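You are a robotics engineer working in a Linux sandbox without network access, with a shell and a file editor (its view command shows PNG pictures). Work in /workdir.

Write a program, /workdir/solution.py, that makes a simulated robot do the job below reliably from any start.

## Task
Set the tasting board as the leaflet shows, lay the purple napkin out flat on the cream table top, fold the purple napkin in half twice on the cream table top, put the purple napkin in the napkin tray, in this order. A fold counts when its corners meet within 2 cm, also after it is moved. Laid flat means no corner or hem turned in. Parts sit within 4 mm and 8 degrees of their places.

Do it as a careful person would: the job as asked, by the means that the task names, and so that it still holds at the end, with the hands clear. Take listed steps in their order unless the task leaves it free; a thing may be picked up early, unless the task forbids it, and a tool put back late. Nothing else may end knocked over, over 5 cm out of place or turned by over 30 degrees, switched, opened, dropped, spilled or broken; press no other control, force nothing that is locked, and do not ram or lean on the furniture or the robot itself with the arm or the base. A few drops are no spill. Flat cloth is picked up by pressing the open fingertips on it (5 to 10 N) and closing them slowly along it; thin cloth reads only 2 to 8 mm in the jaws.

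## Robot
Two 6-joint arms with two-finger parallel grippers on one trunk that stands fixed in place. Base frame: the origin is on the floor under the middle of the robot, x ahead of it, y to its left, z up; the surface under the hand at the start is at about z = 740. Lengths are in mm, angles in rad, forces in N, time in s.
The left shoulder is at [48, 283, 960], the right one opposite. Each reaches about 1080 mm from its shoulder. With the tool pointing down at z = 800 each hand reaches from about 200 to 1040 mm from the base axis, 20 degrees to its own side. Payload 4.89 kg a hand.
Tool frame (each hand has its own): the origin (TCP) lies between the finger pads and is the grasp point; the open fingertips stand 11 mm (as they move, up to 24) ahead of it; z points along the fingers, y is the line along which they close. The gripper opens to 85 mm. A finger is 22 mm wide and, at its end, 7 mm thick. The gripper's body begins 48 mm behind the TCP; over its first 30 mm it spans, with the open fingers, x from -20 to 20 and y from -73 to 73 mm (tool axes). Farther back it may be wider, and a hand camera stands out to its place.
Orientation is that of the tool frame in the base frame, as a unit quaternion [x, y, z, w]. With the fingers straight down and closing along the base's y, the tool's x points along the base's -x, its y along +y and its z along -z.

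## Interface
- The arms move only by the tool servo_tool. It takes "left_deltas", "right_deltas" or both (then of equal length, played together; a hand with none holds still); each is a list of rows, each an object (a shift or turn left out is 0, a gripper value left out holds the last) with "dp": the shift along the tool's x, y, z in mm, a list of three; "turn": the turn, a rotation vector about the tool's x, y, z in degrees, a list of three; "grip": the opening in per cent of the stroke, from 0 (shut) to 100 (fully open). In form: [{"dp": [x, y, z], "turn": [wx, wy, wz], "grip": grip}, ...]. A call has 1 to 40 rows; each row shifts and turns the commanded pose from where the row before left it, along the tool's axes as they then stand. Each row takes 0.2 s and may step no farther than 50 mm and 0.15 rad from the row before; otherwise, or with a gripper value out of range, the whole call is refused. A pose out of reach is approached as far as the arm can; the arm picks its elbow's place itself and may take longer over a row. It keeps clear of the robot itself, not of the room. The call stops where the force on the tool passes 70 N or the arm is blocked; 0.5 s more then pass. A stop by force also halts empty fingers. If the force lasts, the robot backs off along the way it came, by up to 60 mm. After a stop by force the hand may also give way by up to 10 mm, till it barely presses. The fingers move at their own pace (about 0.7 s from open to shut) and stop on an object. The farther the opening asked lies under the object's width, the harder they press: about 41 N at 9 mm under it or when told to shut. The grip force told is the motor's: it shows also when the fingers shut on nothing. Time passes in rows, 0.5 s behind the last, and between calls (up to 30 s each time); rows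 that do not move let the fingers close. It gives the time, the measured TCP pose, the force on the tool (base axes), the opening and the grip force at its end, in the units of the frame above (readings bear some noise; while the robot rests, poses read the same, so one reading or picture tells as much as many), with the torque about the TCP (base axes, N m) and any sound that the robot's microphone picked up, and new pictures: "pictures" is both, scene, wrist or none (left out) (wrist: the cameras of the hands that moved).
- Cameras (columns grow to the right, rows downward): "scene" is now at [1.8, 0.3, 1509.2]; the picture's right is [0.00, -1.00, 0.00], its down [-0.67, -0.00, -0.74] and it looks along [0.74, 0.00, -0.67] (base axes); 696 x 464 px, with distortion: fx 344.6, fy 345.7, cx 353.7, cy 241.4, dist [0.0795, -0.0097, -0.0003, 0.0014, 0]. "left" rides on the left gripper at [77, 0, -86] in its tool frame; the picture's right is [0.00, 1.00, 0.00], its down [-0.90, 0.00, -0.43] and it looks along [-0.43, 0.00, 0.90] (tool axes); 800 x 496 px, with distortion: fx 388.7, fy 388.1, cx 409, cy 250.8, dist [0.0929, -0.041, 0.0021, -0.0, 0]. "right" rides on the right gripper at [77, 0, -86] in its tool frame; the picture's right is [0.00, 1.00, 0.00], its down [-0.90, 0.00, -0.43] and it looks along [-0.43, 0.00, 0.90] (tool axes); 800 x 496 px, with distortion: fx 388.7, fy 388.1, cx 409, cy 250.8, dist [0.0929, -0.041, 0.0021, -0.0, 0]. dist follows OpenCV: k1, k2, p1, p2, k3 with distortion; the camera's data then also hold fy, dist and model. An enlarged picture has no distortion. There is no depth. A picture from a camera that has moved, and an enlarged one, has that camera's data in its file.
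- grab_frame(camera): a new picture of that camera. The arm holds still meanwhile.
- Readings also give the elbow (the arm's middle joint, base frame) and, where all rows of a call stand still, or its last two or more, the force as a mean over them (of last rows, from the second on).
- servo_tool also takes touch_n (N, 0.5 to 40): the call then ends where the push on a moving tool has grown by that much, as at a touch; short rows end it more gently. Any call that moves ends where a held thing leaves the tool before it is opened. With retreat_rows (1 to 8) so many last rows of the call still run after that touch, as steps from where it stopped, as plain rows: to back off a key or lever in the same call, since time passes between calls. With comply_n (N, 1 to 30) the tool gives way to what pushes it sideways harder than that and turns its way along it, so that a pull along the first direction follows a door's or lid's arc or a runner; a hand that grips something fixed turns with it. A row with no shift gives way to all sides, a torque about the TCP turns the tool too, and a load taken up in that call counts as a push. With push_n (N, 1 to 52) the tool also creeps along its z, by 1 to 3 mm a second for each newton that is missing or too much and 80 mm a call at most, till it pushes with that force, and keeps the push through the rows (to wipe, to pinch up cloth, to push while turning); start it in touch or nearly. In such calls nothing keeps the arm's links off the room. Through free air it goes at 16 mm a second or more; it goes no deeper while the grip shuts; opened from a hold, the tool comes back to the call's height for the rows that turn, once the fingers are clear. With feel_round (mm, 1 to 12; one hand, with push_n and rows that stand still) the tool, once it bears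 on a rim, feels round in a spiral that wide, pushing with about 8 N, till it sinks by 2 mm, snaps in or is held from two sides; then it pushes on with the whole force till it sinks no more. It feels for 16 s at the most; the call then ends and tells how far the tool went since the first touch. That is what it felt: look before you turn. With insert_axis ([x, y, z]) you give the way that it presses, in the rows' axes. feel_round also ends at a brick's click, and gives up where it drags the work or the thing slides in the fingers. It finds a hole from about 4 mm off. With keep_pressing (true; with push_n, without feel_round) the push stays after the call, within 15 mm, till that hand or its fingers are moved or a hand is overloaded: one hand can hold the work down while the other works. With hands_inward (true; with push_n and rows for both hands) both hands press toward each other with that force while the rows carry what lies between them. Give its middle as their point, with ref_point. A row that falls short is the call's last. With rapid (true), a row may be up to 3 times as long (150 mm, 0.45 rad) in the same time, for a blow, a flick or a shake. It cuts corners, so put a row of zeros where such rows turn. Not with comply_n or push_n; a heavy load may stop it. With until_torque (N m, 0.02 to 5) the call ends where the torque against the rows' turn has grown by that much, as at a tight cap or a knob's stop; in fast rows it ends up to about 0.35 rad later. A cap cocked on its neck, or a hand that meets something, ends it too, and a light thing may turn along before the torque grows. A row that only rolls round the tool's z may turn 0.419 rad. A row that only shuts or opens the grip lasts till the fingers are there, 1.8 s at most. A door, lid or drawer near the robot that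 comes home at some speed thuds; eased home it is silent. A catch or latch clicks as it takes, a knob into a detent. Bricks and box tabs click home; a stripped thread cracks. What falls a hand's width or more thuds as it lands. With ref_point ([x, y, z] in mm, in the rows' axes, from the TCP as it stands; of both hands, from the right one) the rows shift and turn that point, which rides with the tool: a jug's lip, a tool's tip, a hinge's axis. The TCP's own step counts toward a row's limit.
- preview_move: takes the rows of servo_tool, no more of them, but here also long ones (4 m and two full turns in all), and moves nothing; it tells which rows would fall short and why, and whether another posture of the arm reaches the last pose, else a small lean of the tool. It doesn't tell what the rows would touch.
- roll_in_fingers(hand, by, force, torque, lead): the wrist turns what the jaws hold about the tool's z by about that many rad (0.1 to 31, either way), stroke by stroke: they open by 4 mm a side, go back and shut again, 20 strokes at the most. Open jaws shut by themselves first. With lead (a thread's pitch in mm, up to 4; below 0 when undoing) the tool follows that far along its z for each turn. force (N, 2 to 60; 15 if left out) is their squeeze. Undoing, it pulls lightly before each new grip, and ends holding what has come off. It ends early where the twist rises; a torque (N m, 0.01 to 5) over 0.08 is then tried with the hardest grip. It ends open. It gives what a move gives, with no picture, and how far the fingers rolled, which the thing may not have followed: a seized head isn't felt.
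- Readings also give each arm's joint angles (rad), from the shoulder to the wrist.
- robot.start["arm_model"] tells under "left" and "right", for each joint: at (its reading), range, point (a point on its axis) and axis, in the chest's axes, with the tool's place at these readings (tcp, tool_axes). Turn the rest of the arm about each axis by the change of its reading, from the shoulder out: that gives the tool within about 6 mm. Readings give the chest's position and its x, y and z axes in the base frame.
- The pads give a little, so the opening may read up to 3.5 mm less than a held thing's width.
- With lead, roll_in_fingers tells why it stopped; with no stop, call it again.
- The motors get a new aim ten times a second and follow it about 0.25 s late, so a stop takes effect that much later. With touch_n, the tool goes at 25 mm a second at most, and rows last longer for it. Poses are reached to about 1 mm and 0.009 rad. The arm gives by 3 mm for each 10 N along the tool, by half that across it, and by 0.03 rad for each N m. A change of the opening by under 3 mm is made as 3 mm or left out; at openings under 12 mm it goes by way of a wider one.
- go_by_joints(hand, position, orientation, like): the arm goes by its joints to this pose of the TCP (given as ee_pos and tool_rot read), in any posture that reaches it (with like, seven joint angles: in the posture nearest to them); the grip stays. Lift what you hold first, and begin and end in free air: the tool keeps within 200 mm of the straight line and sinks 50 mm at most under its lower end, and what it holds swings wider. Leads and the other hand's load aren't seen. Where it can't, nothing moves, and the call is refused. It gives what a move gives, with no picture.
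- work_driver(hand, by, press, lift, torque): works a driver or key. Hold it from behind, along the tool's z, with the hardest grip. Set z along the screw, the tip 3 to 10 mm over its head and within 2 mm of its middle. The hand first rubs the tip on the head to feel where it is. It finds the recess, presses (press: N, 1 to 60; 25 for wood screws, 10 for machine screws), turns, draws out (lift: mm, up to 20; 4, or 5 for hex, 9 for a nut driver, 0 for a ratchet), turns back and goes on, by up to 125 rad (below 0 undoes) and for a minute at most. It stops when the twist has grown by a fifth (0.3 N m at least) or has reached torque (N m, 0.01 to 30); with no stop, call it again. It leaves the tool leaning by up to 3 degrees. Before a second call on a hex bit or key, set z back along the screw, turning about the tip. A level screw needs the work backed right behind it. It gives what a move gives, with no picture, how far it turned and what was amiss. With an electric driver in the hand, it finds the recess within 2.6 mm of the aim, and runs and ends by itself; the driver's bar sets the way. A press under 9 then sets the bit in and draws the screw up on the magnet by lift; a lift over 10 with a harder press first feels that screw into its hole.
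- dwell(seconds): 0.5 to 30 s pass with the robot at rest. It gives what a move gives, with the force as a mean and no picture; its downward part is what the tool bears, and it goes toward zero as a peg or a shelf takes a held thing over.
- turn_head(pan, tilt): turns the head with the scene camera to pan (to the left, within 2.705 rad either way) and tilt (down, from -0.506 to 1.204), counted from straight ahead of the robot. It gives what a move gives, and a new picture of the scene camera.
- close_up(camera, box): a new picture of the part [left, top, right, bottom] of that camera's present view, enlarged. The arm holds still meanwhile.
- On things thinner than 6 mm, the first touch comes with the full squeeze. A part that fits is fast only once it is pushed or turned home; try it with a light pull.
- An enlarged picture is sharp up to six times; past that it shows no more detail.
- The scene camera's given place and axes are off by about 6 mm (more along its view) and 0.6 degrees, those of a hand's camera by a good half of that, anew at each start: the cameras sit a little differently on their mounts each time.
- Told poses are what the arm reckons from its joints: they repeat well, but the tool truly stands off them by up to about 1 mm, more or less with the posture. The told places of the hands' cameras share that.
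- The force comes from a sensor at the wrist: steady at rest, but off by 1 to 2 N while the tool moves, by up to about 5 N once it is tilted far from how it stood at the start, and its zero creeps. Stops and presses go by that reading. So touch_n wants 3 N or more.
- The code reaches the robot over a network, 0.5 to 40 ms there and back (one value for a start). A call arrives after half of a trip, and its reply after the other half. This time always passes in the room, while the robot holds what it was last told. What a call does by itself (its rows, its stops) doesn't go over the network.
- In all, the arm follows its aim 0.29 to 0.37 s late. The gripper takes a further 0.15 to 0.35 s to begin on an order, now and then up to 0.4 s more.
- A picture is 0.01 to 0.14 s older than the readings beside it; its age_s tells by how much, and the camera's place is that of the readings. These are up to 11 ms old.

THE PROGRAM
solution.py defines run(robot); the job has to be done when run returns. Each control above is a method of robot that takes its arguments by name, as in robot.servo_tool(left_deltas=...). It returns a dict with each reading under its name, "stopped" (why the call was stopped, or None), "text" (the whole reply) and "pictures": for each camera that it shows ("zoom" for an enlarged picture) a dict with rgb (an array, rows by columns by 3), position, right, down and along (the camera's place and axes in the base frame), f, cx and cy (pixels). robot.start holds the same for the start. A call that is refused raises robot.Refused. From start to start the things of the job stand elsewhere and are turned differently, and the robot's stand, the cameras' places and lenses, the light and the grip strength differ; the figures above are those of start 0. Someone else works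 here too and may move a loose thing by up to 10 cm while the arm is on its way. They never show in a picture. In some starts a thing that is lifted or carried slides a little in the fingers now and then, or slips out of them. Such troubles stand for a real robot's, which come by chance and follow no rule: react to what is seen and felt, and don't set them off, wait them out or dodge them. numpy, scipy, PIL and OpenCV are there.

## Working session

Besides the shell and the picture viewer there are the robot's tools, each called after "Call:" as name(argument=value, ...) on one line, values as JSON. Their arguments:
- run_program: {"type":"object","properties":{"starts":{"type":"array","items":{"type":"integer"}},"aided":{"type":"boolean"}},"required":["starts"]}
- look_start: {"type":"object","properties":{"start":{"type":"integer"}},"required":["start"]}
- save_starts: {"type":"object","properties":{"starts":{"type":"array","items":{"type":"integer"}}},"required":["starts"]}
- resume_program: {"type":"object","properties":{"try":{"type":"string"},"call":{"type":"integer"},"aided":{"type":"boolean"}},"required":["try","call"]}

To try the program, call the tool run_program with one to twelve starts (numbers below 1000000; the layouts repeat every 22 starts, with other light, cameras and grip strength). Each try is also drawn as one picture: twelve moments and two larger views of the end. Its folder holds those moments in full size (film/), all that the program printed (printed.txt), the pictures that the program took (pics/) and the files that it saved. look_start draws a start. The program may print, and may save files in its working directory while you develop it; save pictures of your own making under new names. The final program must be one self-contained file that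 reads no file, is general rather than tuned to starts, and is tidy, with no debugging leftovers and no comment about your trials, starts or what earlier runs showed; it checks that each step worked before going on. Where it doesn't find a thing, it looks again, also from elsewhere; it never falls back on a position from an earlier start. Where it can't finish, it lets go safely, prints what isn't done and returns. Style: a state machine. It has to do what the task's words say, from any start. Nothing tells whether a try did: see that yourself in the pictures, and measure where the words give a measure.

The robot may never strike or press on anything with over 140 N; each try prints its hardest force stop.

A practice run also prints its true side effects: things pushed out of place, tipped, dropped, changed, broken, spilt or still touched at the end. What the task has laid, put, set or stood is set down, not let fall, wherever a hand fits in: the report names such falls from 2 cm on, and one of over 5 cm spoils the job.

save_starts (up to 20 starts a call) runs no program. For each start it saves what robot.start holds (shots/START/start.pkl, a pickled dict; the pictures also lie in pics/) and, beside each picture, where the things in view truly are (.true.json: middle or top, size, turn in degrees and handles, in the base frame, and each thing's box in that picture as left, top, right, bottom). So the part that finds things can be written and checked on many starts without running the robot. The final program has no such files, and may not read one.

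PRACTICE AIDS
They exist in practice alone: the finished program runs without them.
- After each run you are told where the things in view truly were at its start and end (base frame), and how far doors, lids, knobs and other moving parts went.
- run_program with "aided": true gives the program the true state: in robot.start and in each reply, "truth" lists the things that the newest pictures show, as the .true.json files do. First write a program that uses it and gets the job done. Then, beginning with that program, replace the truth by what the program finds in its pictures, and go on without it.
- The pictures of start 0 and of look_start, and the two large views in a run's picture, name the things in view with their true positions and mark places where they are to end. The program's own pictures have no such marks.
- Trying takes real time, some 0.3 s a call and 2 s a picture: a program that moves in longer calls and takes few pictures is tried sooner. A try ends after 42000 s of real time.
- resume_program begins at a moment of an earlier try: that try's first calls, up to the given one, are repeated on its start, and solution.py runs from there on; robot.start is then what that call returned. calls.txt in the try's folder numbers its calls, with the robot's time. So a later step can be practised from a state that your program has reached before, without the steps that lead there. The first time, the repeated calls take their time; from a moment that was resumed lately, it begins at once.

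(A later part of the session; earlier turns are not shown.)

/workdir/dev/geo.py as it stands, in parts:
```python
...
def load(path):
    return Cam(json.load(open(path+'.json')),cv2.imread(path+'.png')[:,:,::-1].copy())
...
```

Call:
run_program(starts=[0], aided=true)

```text
start 0: the program ran to its end; ended at 36 s after 18 calls; force stops 0; side effects: tasting napkin is still touched; picture: runs/004_start0/film.png
truly, at the start (base frame, mm): tasting board middle [964.0, 82.0, 751.0], turned -86.0 degrees; tasting cup middle [692.0, -174.0, 759.0], turned 87.0 degrees; name sign middle [779.0, -337.0, 778.0], turned -91.0 degrees; tasting cup middle [911.0, -376.0, 759.0], turned 99.0 degrees; name sign middle [778.0, -397.0, 778.0], turned -91.0 degrees; tasting cup middle [782.0, -113.0, 759.0], turned -113.0 degrees; name sign middle [781.0, -217.0, 778.0], turned -91.0 degrees; tasting cup middle [672.0, -400.0, 759.0], turned -98.0 degrees; name sign middle [780.0, -277.0, 778.0], turned -91.0 degrees; purple napkin middle [735.0, 0.0, 759.0], its own corners [[830.0, 10.0, 741.0], [753.0, -41.0, 741.0], [618.0, -38.0, 741.0], [683.0, 93.0, 741.0]], 25% lying open; cream table top top [860.0, 0.0, 740.0], turned -90.0 degrees; napkin tray top [733.0, 373.0, 745.0], turned -105.0 degrees; napkin tray middle [733.0, 373.0, 750.0], turned -105.0 degrees; sign holder middle [780.0, -307.0, 748.0], turned -91.0 degrees
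truly, at the end (base frame, mm): tasting board middle [850.0, 64.0, 751.0], turned -121.0 degrees; tasting cup middle [692.0, -174.0, 759.0], turned 87.0 degrees; name sign middle [779.0, -337.0, 778.0], turned -91.0 degrees; tasting cup middle [911.0, -376.0, 759.0], turned 99.0 degrees; name sign middle [778.0, -397.0, 778.0], turned -91.0 degrees; tasting cup middle [782.0, -113.0, 759.0], turned -113.0 degrees; name sign middle [781.0, -217.0, 778.0], turned -91.0 degrees; name sign middle [780.0, -277.0, 778.0], turned -91.0 degrees; purple napkin middle [693.0, 418.0, 1045.0], its own corners [[758.0, 444.0, 979.0], [691.0, 369.0, 868.0], [599.0, 452.0, 988.0], [697.0, 427.0, 1217.0]], 14% lying open; cream table top top [860.0, 0.0, 740.0], turned -90.0 degrees; napkin tray top [733.0, 373.0, 745.0], turned -105.0 degrees; sign holder middle [780.0, -307.0, 748.0], turned -91.0 degrees; napkin tray middle [733.0, 373.0, 750.0], turned -105.0 degrees
[[1.0, 0.0, 0.0001], [0.0, 1.0, 0.0], [-0.0001, 0.0, 1.0]]
head pan, tilt: [0.003, 0.737]
   nap ([[830.0, 10.0, 741.0], [752.0, -41.0, 741.0], [618.0, -38.0, 741.0], [688.0, 80.0, 740.0]], 0.25, 801.0)
left -> [694.6  72.7 805.9] at [694.4  73.9 801.6] rot err 0.46 F [-0.7, -0.9, -0.6] w 1.9 None t 11.0
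   nap ([[830.0, 10.0, 741.0], [752.0, -41.0, 741.0], [618.0, -38.0, 741.0], [687.0, 78.0, 769.0]], 0.25, 801.0)
left -> [ 700  150 1220] at [ 699.3  151.  1220.8] rot err 0.11 F [-0.4, -0.9, -0.8] w 1.9 None t 15.3
   nap ([[726.0, 212.0, 951.0], [715.0, 114.0, 838.0], [581.0, 152.0, 964.0], [692.0, 155.0, 1188.0]], 0.13, 1206.0)
   nap ([[740.0, 196.0, 950.0], [716.0, 97.0, 840.0], [593.0, 125.0, 962.0], [692.0, 155.0, 1188.0]], 0.13, 1206.0)
left -> [ 700  200 1250] at [ 699.7  199.4 1250. ] rot err 0.47 F [-0.7, -0.1, -0.6] w 1.9 None t 19.4
   nap ([[770.0, 221.0, 982.0], [681.0, 164.0, 867.0], [606.0, 256.0, 991.0], [696.0, 206.0, 1217.0]], 0.13, 1235.0)
wall 133.42942643165588
left -> [ 700  420 1250] at [ 700.8  420.8 1249.6] rot err 0.34 F [-0.9, -1.1, -0.3] w 1.9 None t 21.9
right -> [957.6 -32.  881.3] at [956.7 -31.2 881.3] rot err 0.31 F [-1.2, 0.7, -0.3] w 0.0 None t 24.9
right -> [957.6 -32.  801.3] at [958.6 -32.3 802.2] rot err 0.56 F [-0.6, 0.8, -0.5] w 0.0 None t 26.0
right -> [957.6 -32.  761.3] at [958.6 -32.  778.3] rot err 0.23 F [0.2, 1.3, 0.8] w 0.0 stopped in row 8 (right hand): the force on the tool changed by as much as was asked; the commanded pose now lies on the row's line, as far along as the tool got t 28.1
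 raw right [958.5, -32.0, 778.3] F [-0.2, 1.4, 0.1] w 0.0 33.1 None t 29.4
right -> [958.5 -32.  781.3] at [958.3 -32.1 781.4] rot err 0.38 F [-0.4, 1.2, -0.7] w 0.0 None t 30.3
right -> [908.5 -52.  781.3] at [909.1 -52.5 782.8] rot err 0.87 F [3.0, 2.9, 2.1] w 0.0 None t 32.1
{'name': 'tasting board', 'centre': [944.0, 70.0, 751.0], 'size': [300.0, 90.0, 22.0], 'yaw': -92.0, 'tilt': 0, 'foot_top_z': [740.0, 762.0]}
right -> [758.5 -32.  781.3] at [759.1 -32.8 783.3] rot err 0.31 F [4.5, 1.6, 3.5] w 0.0 None t 34.4
{'name': 'tasting board', 'centre': [850.0, 64.0, 751.0], 'size': [300.0, 90.0, 22.0], 'yaw': -120.0, 'tilt': 0, 'foot_top_z': [740.0, 762.0]}
right -> [758.5 -32.  878.3] at [757.9 -31.7 875.4] rot err 0.59 F [-0.6, 0.9, -1.1] w 0.0 None t 36.1
{'name': 'tasting board', 'centre': [850.0, 64.0, 751.0], 'size': [300.0, 90.0, 22.0], 'yaw': -121.0, 'tilt': 0, 'foot_top_z': [740.0, 762.0]}
wall 291.0847945213318
```

```bash
cd /workdir; cat runs/004*/printed.txt
```

```text
   nap ([[830.0, 10.0, 741.0], [753.0, -41.0, 741.0], [618.0, -38.0, 741.0], [683.0, 93.0, 741.0]], 0.25, 805.0)
29.211292257728118
left -> [693.7  73.8 825. ] at [693.6  74.3 824.7] rot err 0.41 F [-0.6, 0.2, 0.4] w 34.6 None t 2.1
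left -> [693.7  73.8 775. ] at [693.8  73.  775.5] rot err 0.34 F [-0.4, -0.9, 0.6] w 34.6 None t 3.2
 raw left [694.6, 72.6, 764.8] F [-0.6, 0.2, 1.8] w 34.9 0.2 stopped in row 4 (left hand): the force on the tool changed by as much as was asked; the commanded pose now lies on the row's line, as far along as the tool got t 4.6
 raw left [694.5, 72.7, 764.7] F [0.3, 0.3, 6.1] w 34.9 0.3 None t 5.9
 raw left [694.6, 72.7, 765.9] F [-0.2, 0.5, 6.7] w 1.9 40.5 None t 9.8
time_s: 9.8
left_ee_pos: [694.6, 72.7, 765.9]
left_tool_rot: [-0.249, 0.969, -0.002, 0.004]
left_force: [-0.2, 0.5, 6.7]
left_mean force: [-0.76, 0.18, 7.24]
left_torque: [0.01, -0.16, 0.01]
left_grip_width: 1.9
left_grasp_force: 40.5
left_joint angles: [0.314, 0.803, 0.0, 1.456, 2.267, 1.571, 0.817]
left_elbow: [347.8, 319.0, 1255.0]
right_ee_pos: [655.0, -397.8, 1067.8]
right_tool_rot: [0.0, 1.0, 0.0, 0.0]
right_force: [0.1, 0.1, -0.2]
right_mean force: [0.0, 0.04, -0.15]
right_torque: [0.0, 0.02, 0.0]
right_grip_width: 85.1
right_grasp_force: 0.0
right_joint angles: [-0.19, 0.222, 0.0, 1.515, 1.738, 1.571, -0.19]
right_elbow: [153.0, -431.1, 1375.0]
left joints allow a turn about the tool's z of: [3.84, -2.094]
chest position: [-0.1, 0.1, 960.2]
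chest axes: [[1.0, 0.0, 0.0001], [0.0, 1.0, 0.0], [-0.0001, 0.0, 1.0]]
head pan, tilt: [0.003, 0.737]
   nap ([[830.0, 10.0, 741.0], [752.0, -41.0, 741.0], [618.0, -38.0, 741.0], [688.0, 80.0, 740.0]], 0.25, 801.0)
left -> [694.6  72.7 805.9] at [694.4  73.9 801.6] rot err 0.46 F [-0.7, -0.9, -0.6] w 1.9 None t 11.0
   nap ([[830.0, 10.0, 741.0], [752.0, -41.0, 741.0], [618.0, -38.0, 741.0], [687.0, 78.0, 769.0]], 0.25, 801.0)
left -> [ 700  150 1220] at [ 699.3  151.  1220.8] rot err 0.11 F [-0.4, -0.9, -0.8] w 1.9 None t 15.3
   nap ([[726.0, 212.0, 951.0], [715.0, 114.0, 838.0], [581.0, 152.0, 964.0], [692.0, 155.0, 1188.0]], 0.13, 1206.0)
   nap ([[740.0, 196.0, 950.0], [716.0, 97.0, 840.0], [593.0, 125.0, 962.0], [692.0, 155.0, 1188.0]], 0.13, 1206.0)
left -> [ 700  200 1250] at [ 699.7  199.4 1250. ] rot err 0.47 F [-0.7, -0.1, -0.6] w 1.9 None t 19.4
   nap ([[770.0, 221.0, 982.0], [681.0, 164.0, 867.0], [606.0, 256.0, 991.0], [696.0, 206.0, 1217.0]], 0.13, 1235.0)
wall 133.42942643165588
left -> [ 700  420 1250] at [ 700.8  420.8 1249.6] rot err 0.34 F [-0.9, -1.1, -0.3] w 1.9 None t 21.9
right -> [957.6 -32.  881.3] at [956.7 -31.2 881.3] rot err 0.31 F [-1.2, 0.7, -0.3] w 0.0 None t 24.9
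right -> [957.6 -32.  801.3] at [958.6 -32.3 802.2] rot err 0.56 F [-0.6, 0.8, -0.5] w 0.0 None t 26.0
right -> [957.6 -32.  761.3] at [958.6 -32.  778.3] rot err 0.23 F [0.2, 1.3, 0.8] w 0.0 stopped in row 8 (right hand): the force on the tool changed by as much as was asked; the commanded pose now lies on the row's line, as far along as the tool got t 28.1
 raw right [958.5, -32.0, 778.3] F [-0.2, 1.4, 0.1] w 0.0 33.1 None t 29.4
right -> [958.5 -32.  781.3] at [958.3 -32.1 781.4] rot err 0.38 F [-0.4, 1.2, -0.7] w 0.0 None t 30.3
right -> [908.5 -52.  781.3] at [909.1 -52.5 782.8] rot err 0.87 F [3.0, 2.9, 2.1] w 0.0 None t 32.1
{'name': 'tasting board', 'centre': [944.0, 70.0, 751.0], 'size': [300.0, 90.0, 22.0], 'yaw': -92.0, 'tilt': 0, 'foot_top_z': [740.0, 762.0]}
right -> [758.5 -32.  781.3] at [759.1 -32.8 783.3] rot err 0.31 F [4.5, 1.6, 3.5] w 0.0 None t 34.4
{'name': 'tasting board', 'centre': [850.0, 64.0, 751.0], 'size': [300.0, 90.0, 22.0], 'yaw': -120.0, 'tilt': 0, 'foot_top_z': [740.0, 762.0]}
right -> [758.5 -32.  878.3] at [757.9 -31.7 875.4] rot err 0.59 F [-0.6, 0.9, -1.1] w 0.0 None t 36.1
{'name': 'tasting board', 'centre': [850.0, 64.0, 751.0], 'size': [300.0, 90.0, 22.0], 'yaw': -121.0, 'tilt': 0, 'foot_top_z': [740.0, 762.0]}
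wall 291.0847945213318
```

```bash
cd /workdir; cat > dev/sheet.py <<'EOF'
import sys,glob,cv2,numpy as np,os
# sheet.py out cols width files...
out,cols,w=sys.argv[1],int(sys.argv[2]),int(sys.argv[3])
ims=[]
for f in sys.argv[4:]:
    im=cv2.imread(f); h=int(w*0.64)
    s=min(w/im.shape[1],h/im.shape[0]); im=cv2.resize(im,None,fx=s,fy=s,interpolation=cv2.INTER_AREA)
    c=np.zeros((h,w,3),np.uint8); c[:im.shape[0],:im.shape[1]]=im[:h,:w]
    cv2.putText(c,os.path.basename(f)[:-4],(3,14),0,0.5,(0,0,0),3); cv2.putText(c,os.path.basename(f)[:-4],(3,14),0,0.5,(0,255,255),1)
    ims.append(c)
while len(ims)%cols: ims.append(ims[0]*0)
cv2.imwrite(out,np.vstack([np.hstack(ims[i:i+cols]) for i in range(0,len(ims),cols)]))
EOF
python3 dev/sheet.py pics/a.png 3 560 $(ls runs/004*/pics/*.png | grep -v 000_ | head -9); ls runs/004*/pics/*.png | wc -l
```

```text
16
```

View /workdir/pics/a.png

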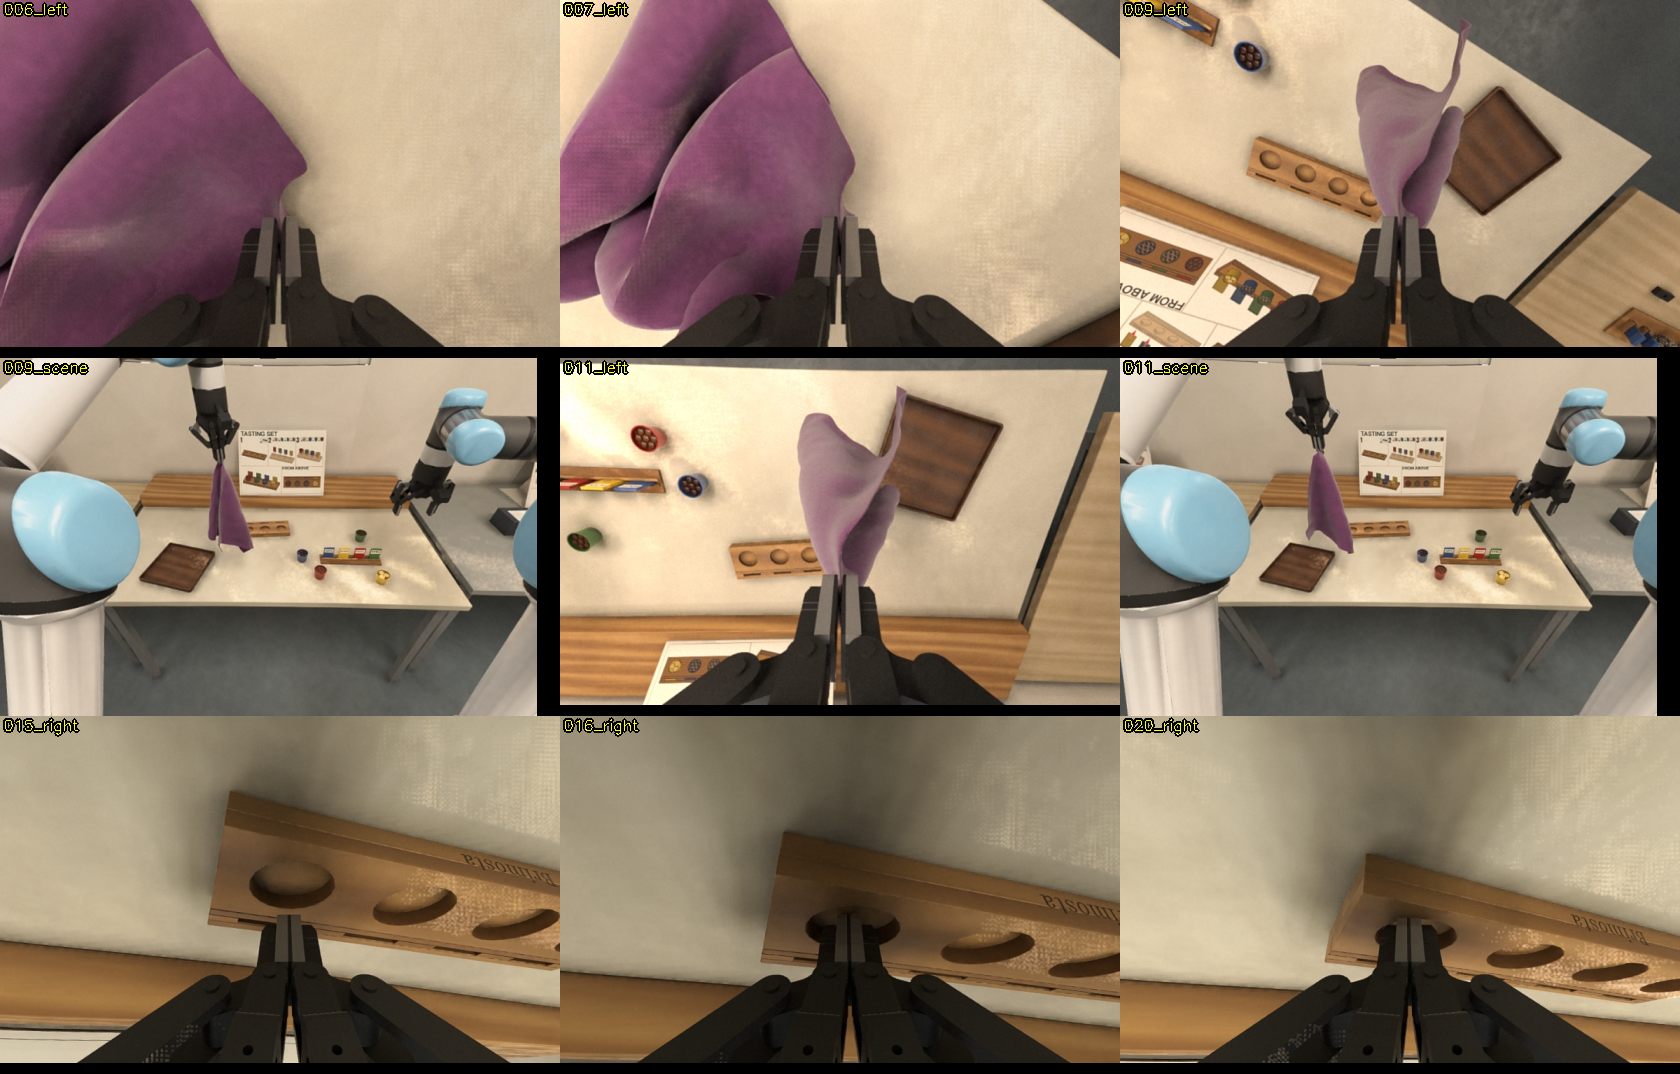

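```bash
cd /workdir; cat > dev/layouts.py <<'EOF'
import json,numpy as np,cv2
def truth(i):
    out=[]
    for c in('scene','left','right'):
        for t in json.load(open(f'/workdir/shots/{i}/pics/000_{c}.true.json'))['things']:
            t={k:v for k,v in t.items() if k!='box'}
            if t not in out: out.append(t)
    return out
def rect(c,s,yaw):
    a=np.radians(yaw); ex=np.array([np.cos(a),np.sin(a)]); ey=np.array([-ex[1],ex[0]])
    return np.array([np.array(c[:2])+ex*u*s[0]/2+ey*v*s[1]/2 for u,v in((1,1),(1,-1),(-1,-1),(-1,1))])
if __name__=='__main__':
    ims=[]
    for i in range(20):
        im=np.full((200,480,3),255,np.uint8); P=lambda p:np.int32(np.round(np.stack([(800-np.asarray(p)[...,1])*0.3,(1180-np.asarray(p)[...,0])*0.3],-1)))
        for t in truth(i):
            if t['name']=='tasting cup': cv2.circle(im,tuple(P(t['centre']).tolist()),7,(0,0,255),-1)
            elif 'corners' in t:
                cv2.polylines(im,[P(t['corners'])],True,(160,0,160),1)
            else: cv2.polylines(im,[P(rect(t.get('centre',t.get('top')),t['size'],t['yaw']))],True,(0,0,0),1)
        for s in(420,-420):
            cv2.circle(im,tuple(P([60,s]).tolist()),int(905*.3),(0,180,0),1); cv2.circle(im,tuple(P([60,s]).tolist()),int(1045*.3),(255,180,0),1)
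        cv2.putText(im,str(i),(2,20),0,.7,(0,0,0),2); ims.append(im)
    cv2.imwrite('/workdir/pics/a.png',np.vstack([np.hstack(ims[i:i+4]) for i in range(0,20,4)]))
EOF
python3 dev/layouts.py
```

```text
(no output)
```

View /workdir/pics/a.png

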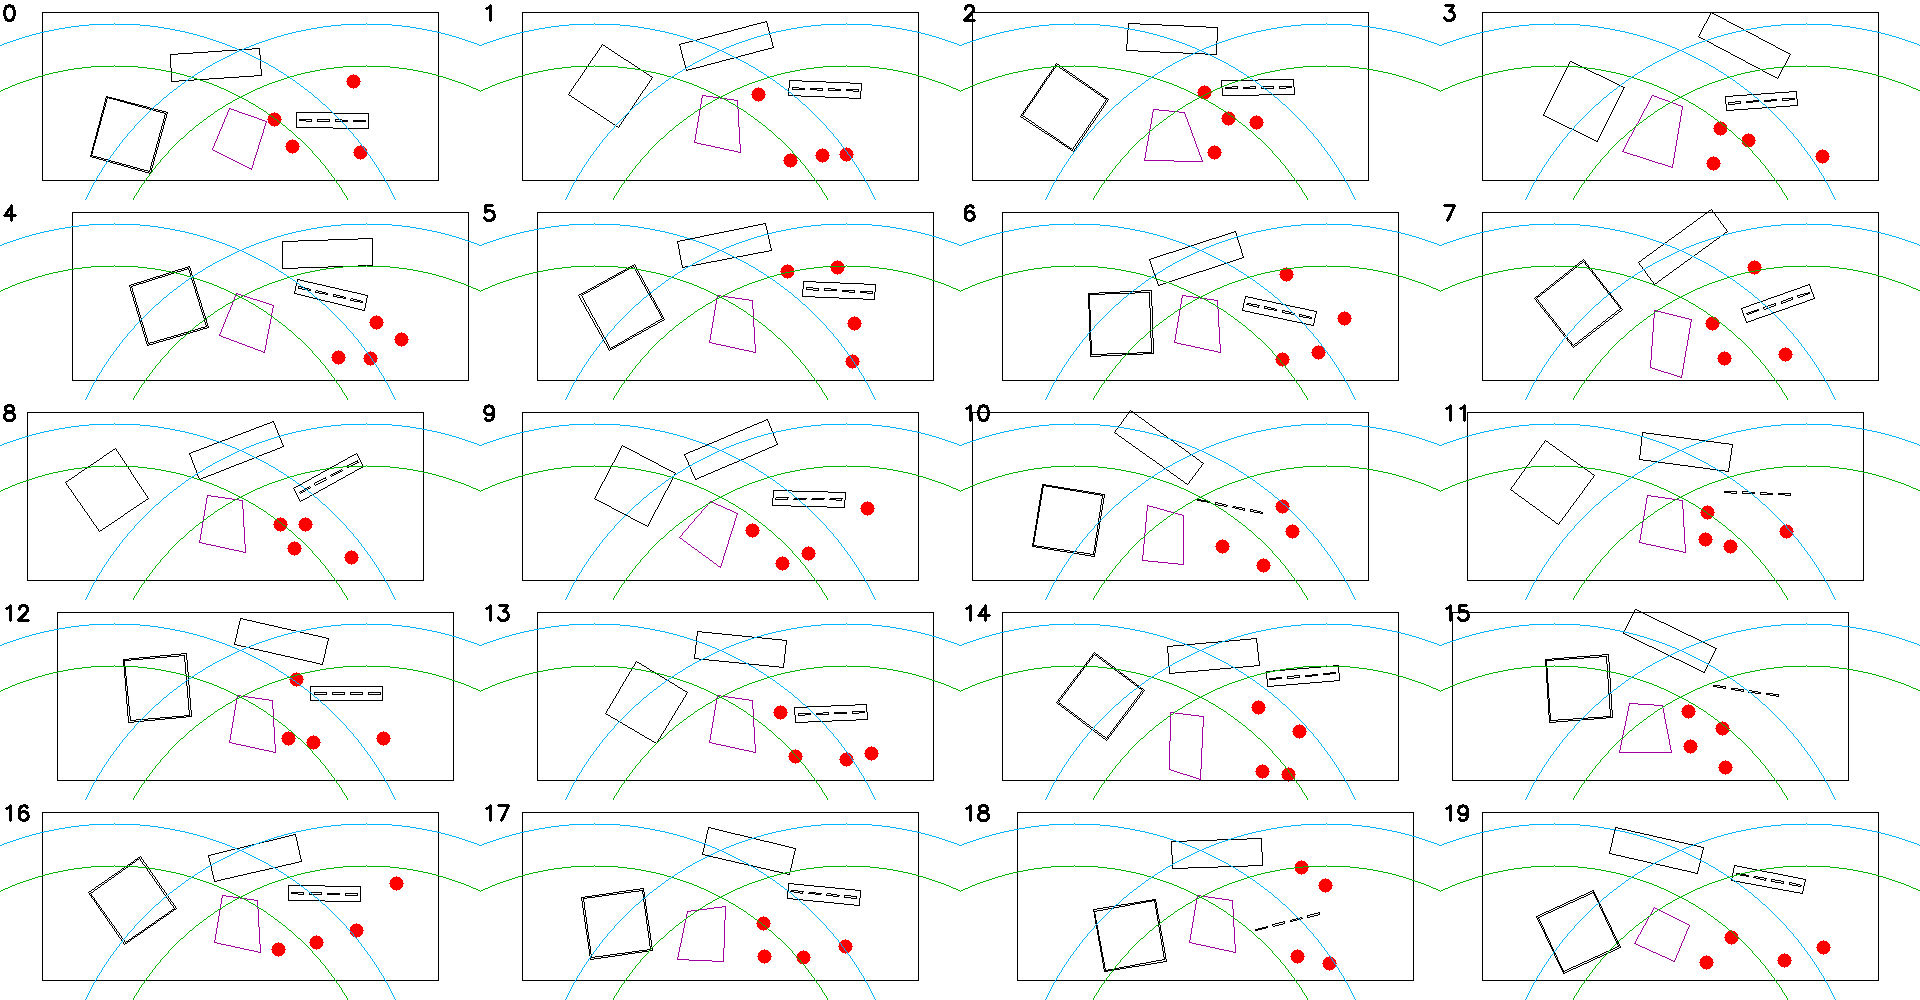

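```bash
cd /workdir; cat > dev/base1.py <<'EOF'
import time
import numpy as np, cv2
from scipy.spatial.transform import Rotation as Rot
DOWN = Rot.from_quat([0,1,0,0])
SH={'left':np.array([60,420.]),'right':np.array([60,-420.])}
T0=time.time()
def unit(v): v=np.asarray(v,float); return v/np.linalg.norm(v)
def az(v): return np.degrees(np.arctan2(v[1],v[0]))
def wrap(a,m=360): return (a+m/2)%m-m/2
def down(yaw=0.0,tilt=0.0,toward=None):
    t=np.radians(yaw if toward is None else toward)
    return Rot.from_rotvec(np.radians(tilt)*np.array([np.sin(t),-np.cos(t),0]))*Rot.from_euler('z',yaw,degrees=True)*DOWN
def need_tilt(h,p):
    d=np.linalg.norm(np.asarray(p)[:2]-SH[h])
    for t in range(0,60):
        a=np.radians(t)
        if np.hypot(d-242*np.sin(a)-100*np.cos(a),p[2]+242*np.cos(a)-100*np.sin(a)-960)<805: break
    return t
def reach(h,p,yaw): return down(yaw,need_tilt(h,p),az(np.asarray(p)[:2]-SH[h]))
class Bot:
    def __init__(s,robot):
        s.r=robot; s.last=robot.start; s.cmd={h:s.pose(h) for h in SH}
    def pose(s,h): return np.array(s.last[h+'_ee_pos']),Rot.from_quat(s.last[h+'_tool_rot'])
    def call(s,rows,**kw):
        s.last=s.r.servo_tool(**{h+'_deltas':r for h,r in rows.items()},**kw)
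        L=s.last
        print('t %.1f w %.0f'%(L['time_s'],time.time()-T0),*['%s %s F%s w%.1f'%(h[0],L[h+'_ee_pos'],L[h+'_force'],L[h+'_grip_width']) for h in rows],(L['stopped'] or '')[:50],[l[:120] for l in L['text'].split('\n') if 'reach' in l or 'clear' in l or 'short' in l] or '')
        return L
    def go(s,paths,step=48,grip=None,**kw):
        """paths: hand -> list of (p,R)"""
        rows={h:[] for h in paths}
        for k in range(len(next(iter(paths.values())))):
            n=1; tg={}
            for h in paths:
                p0,R0=s.cmd[h]; p1,R1=paths[h][k]; p1=np.array(p1,float); R1=R0 if R1 is None else R1
                rv=(R0.inv()*R1).as_rotvec(); tg[h]=(p1,R1,rv)
                n=max(n,int(np.ceil(max(np.linalg.norm(p1-p0)/step,np.linalg.norm(rv)/0.145))))
            for h in paths:
                p0,R0=s.cmd[h]; p1,R1,rv=tg[h]
                for i in range(n):
                    row={'dp':(R0*Rot.from_rotvec(rv*i/n)).inv().apply((p1-p0)/n).tolist(),'turn':np.degrees(rv/n).tolist()}
                    if grip is not None: row['grip']=grip/0.85
                    rows[h].append(row)
                s.cmd[h]=(p1,R1)
        N=len(next(iter(rows.values())))
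        for i in range(0,N,40):
            k=dict(kw)
            if i+40<N: k.pop('pictures',None)
            s.call({h:r[i:i+40] for h,r in rows.items()},**k)
        for h in paths:
            p,R=s.pose(h)
            if np.linalg.norm(p-s.cmd[h][0])>3 or (R.inv()*s.cmd[h][1]).magnitude()>0.03: s.cmd[h]=(p,R)
        return s.last
    def move(s,h,p,R=None,**kw): return s.go({h:[(p,R)]},**kw)
    def truth(s,name):
        for t in s.last.get('truth',[]):
            if t['name']==name: return t
    def nap(s,tag=''):
        t=s.truth('purple napkin'); print('   NAP',tag,t and (t['own_corners'],t['lies_open'],t['top_z'])); return t and np.array(t['own_corners'])
    def pinch(s,spots,op=34,push=7,n=6,zc=741):
        """spots: hand -> (xy, yaw)"""
        paths={}
        for h,(xy,yaw) in spots.items():
            R=reach(h,[xy[0],xy[1],830],yaw); a=R.apply([0,0,1]); tip=np.array([xy[0],xy[1],zc])
            paths[h]=[(tip-24*a+[0,0,75],R),(tip-24*a+[0,0,8],R)]
        s.go(paths,grip=op)
        s.call({h:[{}]*4+[{'grip':op/.85*(1-(i+1)/n)} for i in range(n)]+[{}]*2 for h in spots},push_n=push)
        for h in spots:
            p,R=s.pose(h); s.cmd[h]=(p+s.cmd[h][1].apply([0,0,4]),s.cmd[h][1])
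    def release(s,hands,op=40,up=70):
        s.call({h:[{'grip':op/.85*(i+1)/3} for i in range(3)]+[{}] for h in hands})
        s.go({h:[(s.cmd[h][0]+[0,0,20],None),(s.cmd[h][0]+[0,0,up],None)] for h in hands},step=25)
EOF
cat dev/base1.py > solution.py; cat >> solution.py <<'EOF'
PARK={'left':([560,380,1000],down(0)),'right':([560,-380,1000],down(0))}
def look(b,yc,tag):
    b.go({'left':[([740,yc+20,1010],down(0))],'right':[PARK['right']]},grip=85,pictures='both')
    return b.nap(tag)
def cyaw(h,xy,d):
    """tool yaw with closing axis along d, nearest to the arm's own direction"""
    r=az(np.asarray(xy)-SH[h]); return r+wrap(az(d)+90-r,180)
def run(robot):
    b=Bot(robot)
    yc=b.truth('cream table top')['top'][1]+20
    C=b.nap('start'); cen=np.array(b.truth('purple napkin')['centre'])
    i=3; d=unit(cen[:2]-C[i,:2]); xy=C[i,:2]+d*18
    b.move('right',*PARK['right'])
    yaw=cyaw('left',xy,d)
    b.pinch({'left':(xy,yaw)})
    # the body of the cloth lies toward d; turn so that it trails toward -x
    turn=wrap(180-az(d)); y2=yaw+turn
    if abs(y2+30)>150: y2-=360*np.sign(y2)
    print('yaw',yaw,y2)
    b.go({'left':[([xy[0],xy[1],900],down(yaw)),([650,yc,1125],down((yaw+y2)/2)),([610,yc,1125],down(y2))]},step=40,pictures='both'); b.nap('hang')
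    e=np.array([940,yc,775.]); R=reach('left',e,y2)
    b.go({'left':[([620,yc,1095],down(y2)),([880,yc,830],reach('left',[880,yc,830],y2)),(e,R)]},step=30,pictures='both'); b.nap('laid')
    b.release(['left'])
    b.move('left',[800,yc,950],down((y2)/2))
    C=look(b,yc,'kite')
EOF
```

```text
(no output)
```

Call:
run_program(starts=[1,10,14,17], aided=true)

```text
start 1: the program ran to its end; ended at 23 s after 9 calls; force stops 0; side effects: none; picture: runs/005_start1/film.png
truly, at the start (base frame, mm): tasting board middle [1029.0, -21.0, 751.0], turned 105.0 degrees; tasting cup middle [662.0, -340.0, 759.0], turned -173.0 degrees; name sign middle [883.0, -379.0, 778.0], turned -92.0 degrees; tasting cup middle [668.0, -421.0, 759.0], turned 156.0 degrees; name sign middle [881.0, -439.0, 778.0], turned -92.0 degrees; tasting cup middle [648.0, -235.0, 759.0], turned -85.0 degrees; name sign middle [886.0, -259.0, 778.0], turned -92.0 degrees; tasting cup middle [866.0, -125.0, 759.0], turned -130.0 degrees; name sign middle [884.0, -319.0, 778.0], turned -92.0 degrees; purple napkin middle [777.0, 8.0, 758.0], its own corners [[879.0, 35.0, 742.0], [839.0, -47.0, 741.0], [695.0, -86.0, 742.0], [753.0, 86.0, 741.0]], 31% lying open; cream table top top [860.0, 0.0, 740.0], turned -90.0 degrees; napkin tray top [895.0, 367.0, 745.0], turned -124.0 degrees; sign holder middle [884.0, -349.0, 748.0], turned -92.0 degrees
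truly, at the end (base frame, mm): tasting board middle [1031.0, -20.0, 751.0], turned 105.0 degrees; tasting cup middle [662.0, -340.0, 759.0], turned -173.0 degrees; name sign middle [883.0, -379.0, 778.0], turned -92.0 degrees; tasting cup middle [668.0, -421.0, 759.0], turned 156.0 degrees; name sign middle [881.0, -439.0, 778.0], turned -92.0 degrees; tasting cup middle [648.0, -235.0, 759.0], turned -85.0 degrees; name sign middle [886.0, -259.0, 778.0], turned -92.0 degrees; tasting cup middle [866.0, -125.0, 759.0], turned -130.0 degrees; name sign middle [884.0, -319.0, 778.0], turned -92.0 degrees; purple napkin middle [775.0, 11.0, 756.0], its own corners [[878.0, 40.0, 742.0], [839.0, -47.0, 741.0], [695.0, -86.0, 742.0], [762.0, 78.0, 741.0]], 33% lying open; cream table top top [860.0, 0.0, 740.0], turned -90.0 degrees; napkin tray top [895.0, 367.0, 745.0], turned -124.0 degrees; sign holder middle [884.0, -349.0, 748.0], turned -92.0 degrees; napkin tray middle [895.0, 367.0, 750.0], turned -124.0 degrees
   NAP start ([[879.0, 35.0, 742.0], [839.0, -47.0, 741.0], [695.0, -86.0, 742.0], [753.0, 86.0, 741.0]], 0.31, 799.0)
t 1.3 w 4 r [560.1, -380.1, 999.6] F[-0.1, 0.0, -0.2] w85.3  
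t 3.6 w 12 l [758.3, 69.2, 772.6] F[0.3, -0.4, -0.2] w34.1  
t 7.0 w 41 l [759.1, 69.1, 765.3] F[-0.8, 0.8, 7.2] w0.0  
yaw 17.10272896905238 -89.99999999999997
t 11.3 w 62 l [609.8, 20.3, 1125.7] F[0.3, 0.1, -0.3] w0.0  
   NAP hang ([[878.0, 40.0, 742.0], [839.0, -47.0, 741.0], [695.0, -86.0, 742.0], [762.0, 78.0, 741.0]], 0.33, 798.0)
t 15.6 w 77 l [940.0, 20.4, 775.8] F[-0.1, -0.3, 0.2] w0.0  
   NAP laid ([[878.0, 40.0, 742.0], [839.0, -47.0, 741.0], [695.0, -86.0, 742.0], [762.0, 78.0, 741.0]], 0.33, 798.0)
t 17.9 w 84 l [939.8, 20.4, 775.4] F[-1.0, -0.9, -0.8] w39.5  
t 19.1 w 88 l [938.9, 20.6, 845.3] F[0.2, -0.3, -0.3] w40.0  
t 21.0 w 92 l [799.8, 20.5, 950.6] F[0.1, 0.1, -0.6] w40.0  
t 22.9 w 101 l [739.4, 40.0, 1010.6] F[0.4, -0.2, -0.7] w85.3 r [560.3, -379.8, 999.7] F[-0.6, -0.4, 0.2] w85.3  
   NAP kite ([[878.0, 40.0, 742.0], [839.0, -47.0, 741.0], [695.0, -86.0, 742.0], [762.0, 78.0, 741.0]], 0.33, 798.0)

start 10: the program ran to its end; ended at 28 s after 9 calls; force stops 0; side effects: none; picture: runs/005_start10/film.png
truly, at the start (base frame, mm): tasting board middle [1023.0, 138.0, 751.0], turned 54.0 degrees; tasting cup middle [692.0, -72.0, 759.0], turned 108.0 degrees; name sign middle [821.0, -128.0, 778.0], turned -101.0 degrees; tasting cup middle [827.0, -272.0, 759.0], turned -45.0 degrees; name sign middle [809.0, -187.0, 778.0], turned -101.0 degrees; tasting cup middle [742.0, -307.0, 759.0], turned 55.0 degrees; name sign middle [845.0, -10.0, 778.0], turned -101.0 degrees; tasting cup middle [630.0, -210.0, 759.0], turned -139.0 degrees; name sign middle [833.0, -69.0, 778.0], turned -101.0 degrees; purple napkin middle [740.0, 140.0, 757.0], its own corners [[829.0, 178.0, 742.0], [781.0, 100.0, 741.0], [634.0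, 57.0, 748.0], [749.0, 230.0, 741.0]], 31% lying open; cream table top top [860.0, 100.0, 740.0], turned -90.0 degrees; napkin tray top [781.0, 441.0, 745.0], turned -99.0 degrees; napkin tray middle [781.0, 441.0, 750.0], turned -99.0 degrees
truly, at the end (base frame, mm): tasting board middle [1033.0, 130.0, 751.0], turned 58.0 degrees; tasting cup middle [692.0, -72.0, 759.0], turned 108.0 degrees; name sign middle [821.0, -128.0, 778.0], turned -101.0 degrees; tasting cup middle [827.0, -272.0, 759.0], turned -45.0 degrees; name sign middle [809.0, -187.0, 778.0], turned -101.0 degrees; tasting cup middle [742.0, -307.0, 759.0], turned 55.0 degrees; name sign middle [845.0, -10.0, 778.0], turned -101.0 degrees; tasting cup middle [630.0, -210.0, 759.0], turned -139.0 degrees; name sign middle [833.0, -69.0, 778.0], turned -101.0 degrees; purple napkin middle [778.0, 149.0, 750.0], its own corners [[756.0, 39.0, 741.0], [636.0, 192.0, 743.0], [806.0, 86.0, 741.0], [954.0, 106.0, 754.0]], 47% lying open; cream table top top [860.0, 100.0, 740.0], turned -90.0 degrees; napkin tray top [781.0, 441.0, 745.0], turned -99.0 degrees; sign holder middle [827.0, -98.0, 748.0], turned -101.0 degrees; napkin tray middle [781.0, 441.0, 750.0], turned -99.0 degrees
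   NAP start ([[829.0, 178.0, 742.0], [781.0, 100.0, 741.0], [634.0, 57.0, 748.0], [749.0, 230.0, 741.0]], 0.31, 793.0)
t 1.4 w 4 r [559.2, -380.2, 1000.8] F[0.1, 0.4, 0.4] w85.1  
t 3.8 w 12 l [746.8, 211.7, 772.8] F[0.2, -0.5, 0.7] w33.9  
t 12.4 w 101 l [747.4, 211.9, 765.8] F[0.5, 0.5, 5.9] w1.7  
yaw -5.710593137499643 -90.0
t 16.4 w 138 l [609.8, 119.6, 1125.6] F[0.4, 0.1, 0.2] w1.7  
   NAP hang ([[654.0, 111.0, 825.0], [568.0, 167.0, 745.0], [633.0, 63.0, 896.0], [623.0, 115.0, 1098.0]], 0.15, 1113.0)
t 20.7 w 174 l [939.5, 120.1, 777.7] F[-3.6, 0.8, 4.1] w1.7  
   NAP laid ([[756.0, 39.0, 741.0], [636.0, 192.0, 742.0], [806.0, 86.0, 741.0], [951.0, 111.0, 742.0]], 0.46, 783.0)
t 23.3 w 194 l [939.8, 119.8, 777.9] F[-2.3, -0.4, 0.0] w40.3  
t 24.5 w 202 l [939.0, 119.9, 845.3] F[-0.2, -0.3, -0.8] w40.3  
t 26.3 w 207 l [798.9, 120.1, 950.5] F[-0.2, -0.5, -0.2] w40.3  
t 28.1 w 214 l [738.7, 140.4, 1010.7] F[0.2, -0.2, -0.1] w85.1 r [559.8, -380.0, 1000.2] F[0.1, 0.0, 0.0] w85.1  
   NAP kite ([[756.0, 39.0, 741.0], [636.0, 192.0, 743.0], [806.0, 86.0, 741.0], [954.0, 106.0, 754.0]], 0.47, 782.0)

start 14: the program ran to its end; ended at 24 s after 9 calls; force stops 0; side effects: none; picture: runs/005_start14/film.png
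truly, at the start (base frame, mm): tasting board middle [995.0, -42.0, 751.0], turned -85.0 degrees; tasting cup middle [822.0, -194.0, 759.0], turned 52.0 degrees; name sign middle [930.0, -370.0, 778.0], turned -85.0 degrees; tasting cup middle [743.0, -331.0, 759.0], turned -102.0 degrees; name sign middle [936.0, -430.0, 778.0], turned -85.0 degrees; tasting cup middle [609.0, -205.0, 759.0], turned -104.0 degrees; name sign middle [920.0, -251.0, 778.0], turned -85.0 degrees; tasting cup middle [601.0, -294.0, 759.0], turned -113.0 degrees; name sign middle [925.0, -311.0, 778.0], turned -85.0 degrees; purple napkin middle [717.0, 61.0, 756.0], its own corners [[819.0, 75.0, 742.0], [795.0, -11.0, 741.0], [583.0, 0.0, 742.0], [756.0, 127.0, 748.0]], 31% lying open; cream table top top [860.0, 0.0, 740.0], turned -90.0 degrees; napkin tray top [861.0, 334.0, 745.0], turned -127.0 degrees; sign holder middle [928.0, -341.0, 748.0], turned -85.0 degrees; napkin tray middle [861.0, 334.0, 750.0], turned -127.0 degrees
truly, at the end (base frame, mm): tasting board middle [1014.0, -42.0, 751.0], turned -90.0 degrees; tasting cup middle [822.0, -194.0, 759.0], turned 52.0 degrees; name sign middle [930.0, -370.0, 778.0], turned -85.0 degrees; tasting cup middle [743.0, -331.0, 759.0], turned -102.0 degrees; name sign middle [936.0, -430.0, 778.0], turned -85.0 degrees; tasting cup middle [609.0, -205.0, 759.0], turned -104.0 degrees; name sign middle [920.0, -251.0, 778.0], turned -85.0 degrees; tasting cup middle [601.0, -294.0, 759.0], turned -113.0 degrees; name sign middle [925.0, -311.0, 778.0], turned -85.0 degrees; purple napkin middle [804.0, 38.0, 750.0], its own corners [[781.0, 6.0, 741.0], [642.0, 74.0, 751.0], [774.0, 95.0, 742.0], [966.0, 16.0, 741.0]],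 42% lying open; cream table top top [860.0, 0.0, 740.0], turned -90.0 degrees; napkin tray top [861.0, 334.0, 745.0], turned -127.0 degrees; napkin tray middle [861.0, 334.0, 750.0], turned -127.0 degrees; sign holder middle [928.0, -341.0, 748.0], turned -85.0 degrees
   NAP start ([[819.0, 75.0, 742.0], [795.0, -11.0, 741.0], [583.0, 0.0, 742.0], [756.0, 127.0, 748.0]], 0.31, 792.0)
t 1.1 w 3 r [559.8, -380.1, 999.6] F[-0.9, 0.3, 0.4] w85.3  
t 3.5 w 12 l [746.8, 111.7, 773.1] F[-0.1, 0.0, 0.0] w33.6  
t 7.6 w 62 l [747.0, 111.6, 766.1] F[0.3, -0.6, 6.3] w2.4  
yaw -30.57922687248901 -90.0
t 11.3 w 105 l [609.3, 20.2, 1125.6] F[-0.3, -0.3, -0.4] w2.4  
   NAP hang ([[636.0, 27.0, 848.0], [559.0, 62.0, 770.0], [605.0, 95.0, 893.0], [610.0, 15.0, 1105.0]], 0.13, 1126.0)
t 15.7 w 153 l [938.8, 20.2, 778.2] F[-4.4, -0.3, 4.2] w2.4  
   NAP laid ([[782.0, 6.0, 741.0], [643.0, 73.0, 752.0], [774.0, 96.0, 743.0], [944.0, 12.0, 759.0]], 0.41, 778.0)
t 18.5 w 176 l [938.8, 20.3, 778.4] F[-0.6, -0.2, -0.2] w39.6  
t 19.8 w 183 l [940.1, 20.5, 845.3] F[-0.2, 0.0, -1.1] w40.0  
t 21.7 w 188 l [800.4, 19.7, 950.6] F[0.3, 0.2, 0.4] w39.6  
t 23.6 w 196 l [740.4, 39.7, 1011.1] F[0.3, 0.0, 0.2] w84.8 r [559.6, -380.1, 999.8] F[0.0, -0.1, -0.1] w85.3  
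   NAP kite ([[781.0, 6.0, 741.0], [642.0, 74.0, 751.0], [774.0, 95.0, 742.0], [966.0, 16.0, 741.0]], 0.42, 774.0)

start 17: the program ran to its end; ended at 24 s after 9 calls; force stops 0; side effects: none; picture: runs/005_start17/film.png
truly, at the start (base frame, mm): tasting board middle [1011.0, -95.0, 751.0], turned 77.0 degrees; tasting cup middle [771.0, -143.0, 759.0], turned 41.0 degrees; name sign middle [864.0, -375.0, 778.0], turned -96.0 degrees; tasting cup middle [661.0, -147.0, 759.0], turned -89.0 degrees; name sign middle [858.0, -434.0, 778.0], turned -96.0 degrees; tasting cup middle [695.0, -418.0, 759.0], turned -67.0 degrees; name sign middle [876.0, -255.0, 778.0], turned -96.0 degrees; tasting cup middle [656.0, -278.0, 759.0], turned 145.0 degrees; name sign middle [870.0, -315.0, 778.0], turned -96.0 degrees; purple napkin middle [732.0, 56.0, 756.0], its own corners [[836.0, 76.0, 741.0], [828.0, -16.0, 741.0], [683.0, -28.0, 742.0], [718.0, 160.0, 741.0]], 35% lying open; cream table top top [860.0, 0.0, 740.0], turned -90.0 degrees; napkin tray top [768.0, 345.0, 745.0], turned -82.0 degrees; sign holder middle [867.0, -345.0, 748.0], turned -96.0 degrees; napkin tray middle [768.0, 345.0, 750.0], turned -82.0 degrees
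truly, at the end (base frame, mm): tasting board middle [1011.0, -95.0, 751.0], turned 77.0 degrees; tasting cup middle [771.0, -143.0, 759.0], turned 41.0 degrees; name sign middle [864.0, -375.0, 778.0], turned -96.0 degrees; tasting cup middle [661.0, -147.0, 759.0], turned -89.0 degrees; name sign middle [858.0, -434.0, 778.0], turned -96.0 degrees; tasting cup middle [695.0, -418.0, 759.0], turned -67.0 degrees; name sign middle [876.0, -255.0, 778.0], turned -96.0 degrees; tasting cup middle [656.0, -278.0, 759.0], turned 145.0 degrees; name sign middle [870.0, -315.0, 778.0], turned -96.0 degrees; purple napkin middle [778.0, 58.0, 751.0], its own corners [[810.0, 14.0, 741.0], [601.0, 92.0, 741.0], [797.0, 6.0, 741.0], [950.0, 16.0, 741.0]], 49% lying open; cream table top top [860.0, 0.0, 740.0], turned -90.0 degrees; napkin tray top [768.0, 345.0, 745.0], turned -82.0 degrees; sign holder middle [867.0, -345.0, 748.0], turned -96.0 degrees; napkin tray middle [768.0, 345.0, 750.0], turned -82.0 degrees
   NAP start ([[836.0, 76.0, 741.0], [828.0, -16.0, 741.0], [683.0, -28.0, 742.0], [718.0, 160.0, 741.0]], 0.35, 802.0)
t 1.5 w 4 r [559.8, -380.1, 999.9] F[-0.1, 1.2, 0.1] w85.3  
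t 3.8 w 9 l [720.8, 142.0, 772.6] F[-0.3, 0.6, 0.2] w34.4  
t 8.8 w 51 l [720.7, 142.6, 765.5] F[-0.4, 0.7, 8.2] w2.0  
yaw 7.666804261814164 -89.99999999999999
t 12.9 w 87 l [609.5, 19.8, 1125.3] F[0.6, 0.2, 0.3] w1.5  
   NAP hang ([[566.0, -37.0, 846.0], [580.0, 104.0, 741.0], [601.0, -36.0, 859.0], [610.0, 19.0, 1101.0]], 0.16, 1113.0)
t 17.2 w 124 l [939.4, 20.2, 775.0] F[-0.1, 0.3, 0.6] w1.5  
   NAP laid ([[810.0, 14.0, 741.0], [601.0, 92.0, 741.0], [797.0, 6.0, 741.0], [945.0, 16.0, 751.0]], 0.49, 780.0)
t 19.5 w 141 l [939.5, 20.1, 775.4] F[0.1, -0.3, -0.1] w40.0  
t 20.8 w 147 l [939.8, 20.1, 845.4] F[0.5, 0.3, -0.2] w40.0  
t 22.6 w 151 l [799.1, 19.8, 950.1] F[-0.1, 0.4, -0.1] w39.6  
t 24.5 w 158 l [739.4, 39.2, 1010.1] F[0.5, 0.0, -0.1] w85.3 r [560.2, -379.4, 1000.4] F[-0.5, 0.3, 0.5] w85.3  
   NAP kite ([[810.0, 14.0, 741.0], [601.0, 92.0, 741.0], [797.0, 6.0, 741.0], [950.0, 16.0, 741.0]], 0.49, 779.0)
```

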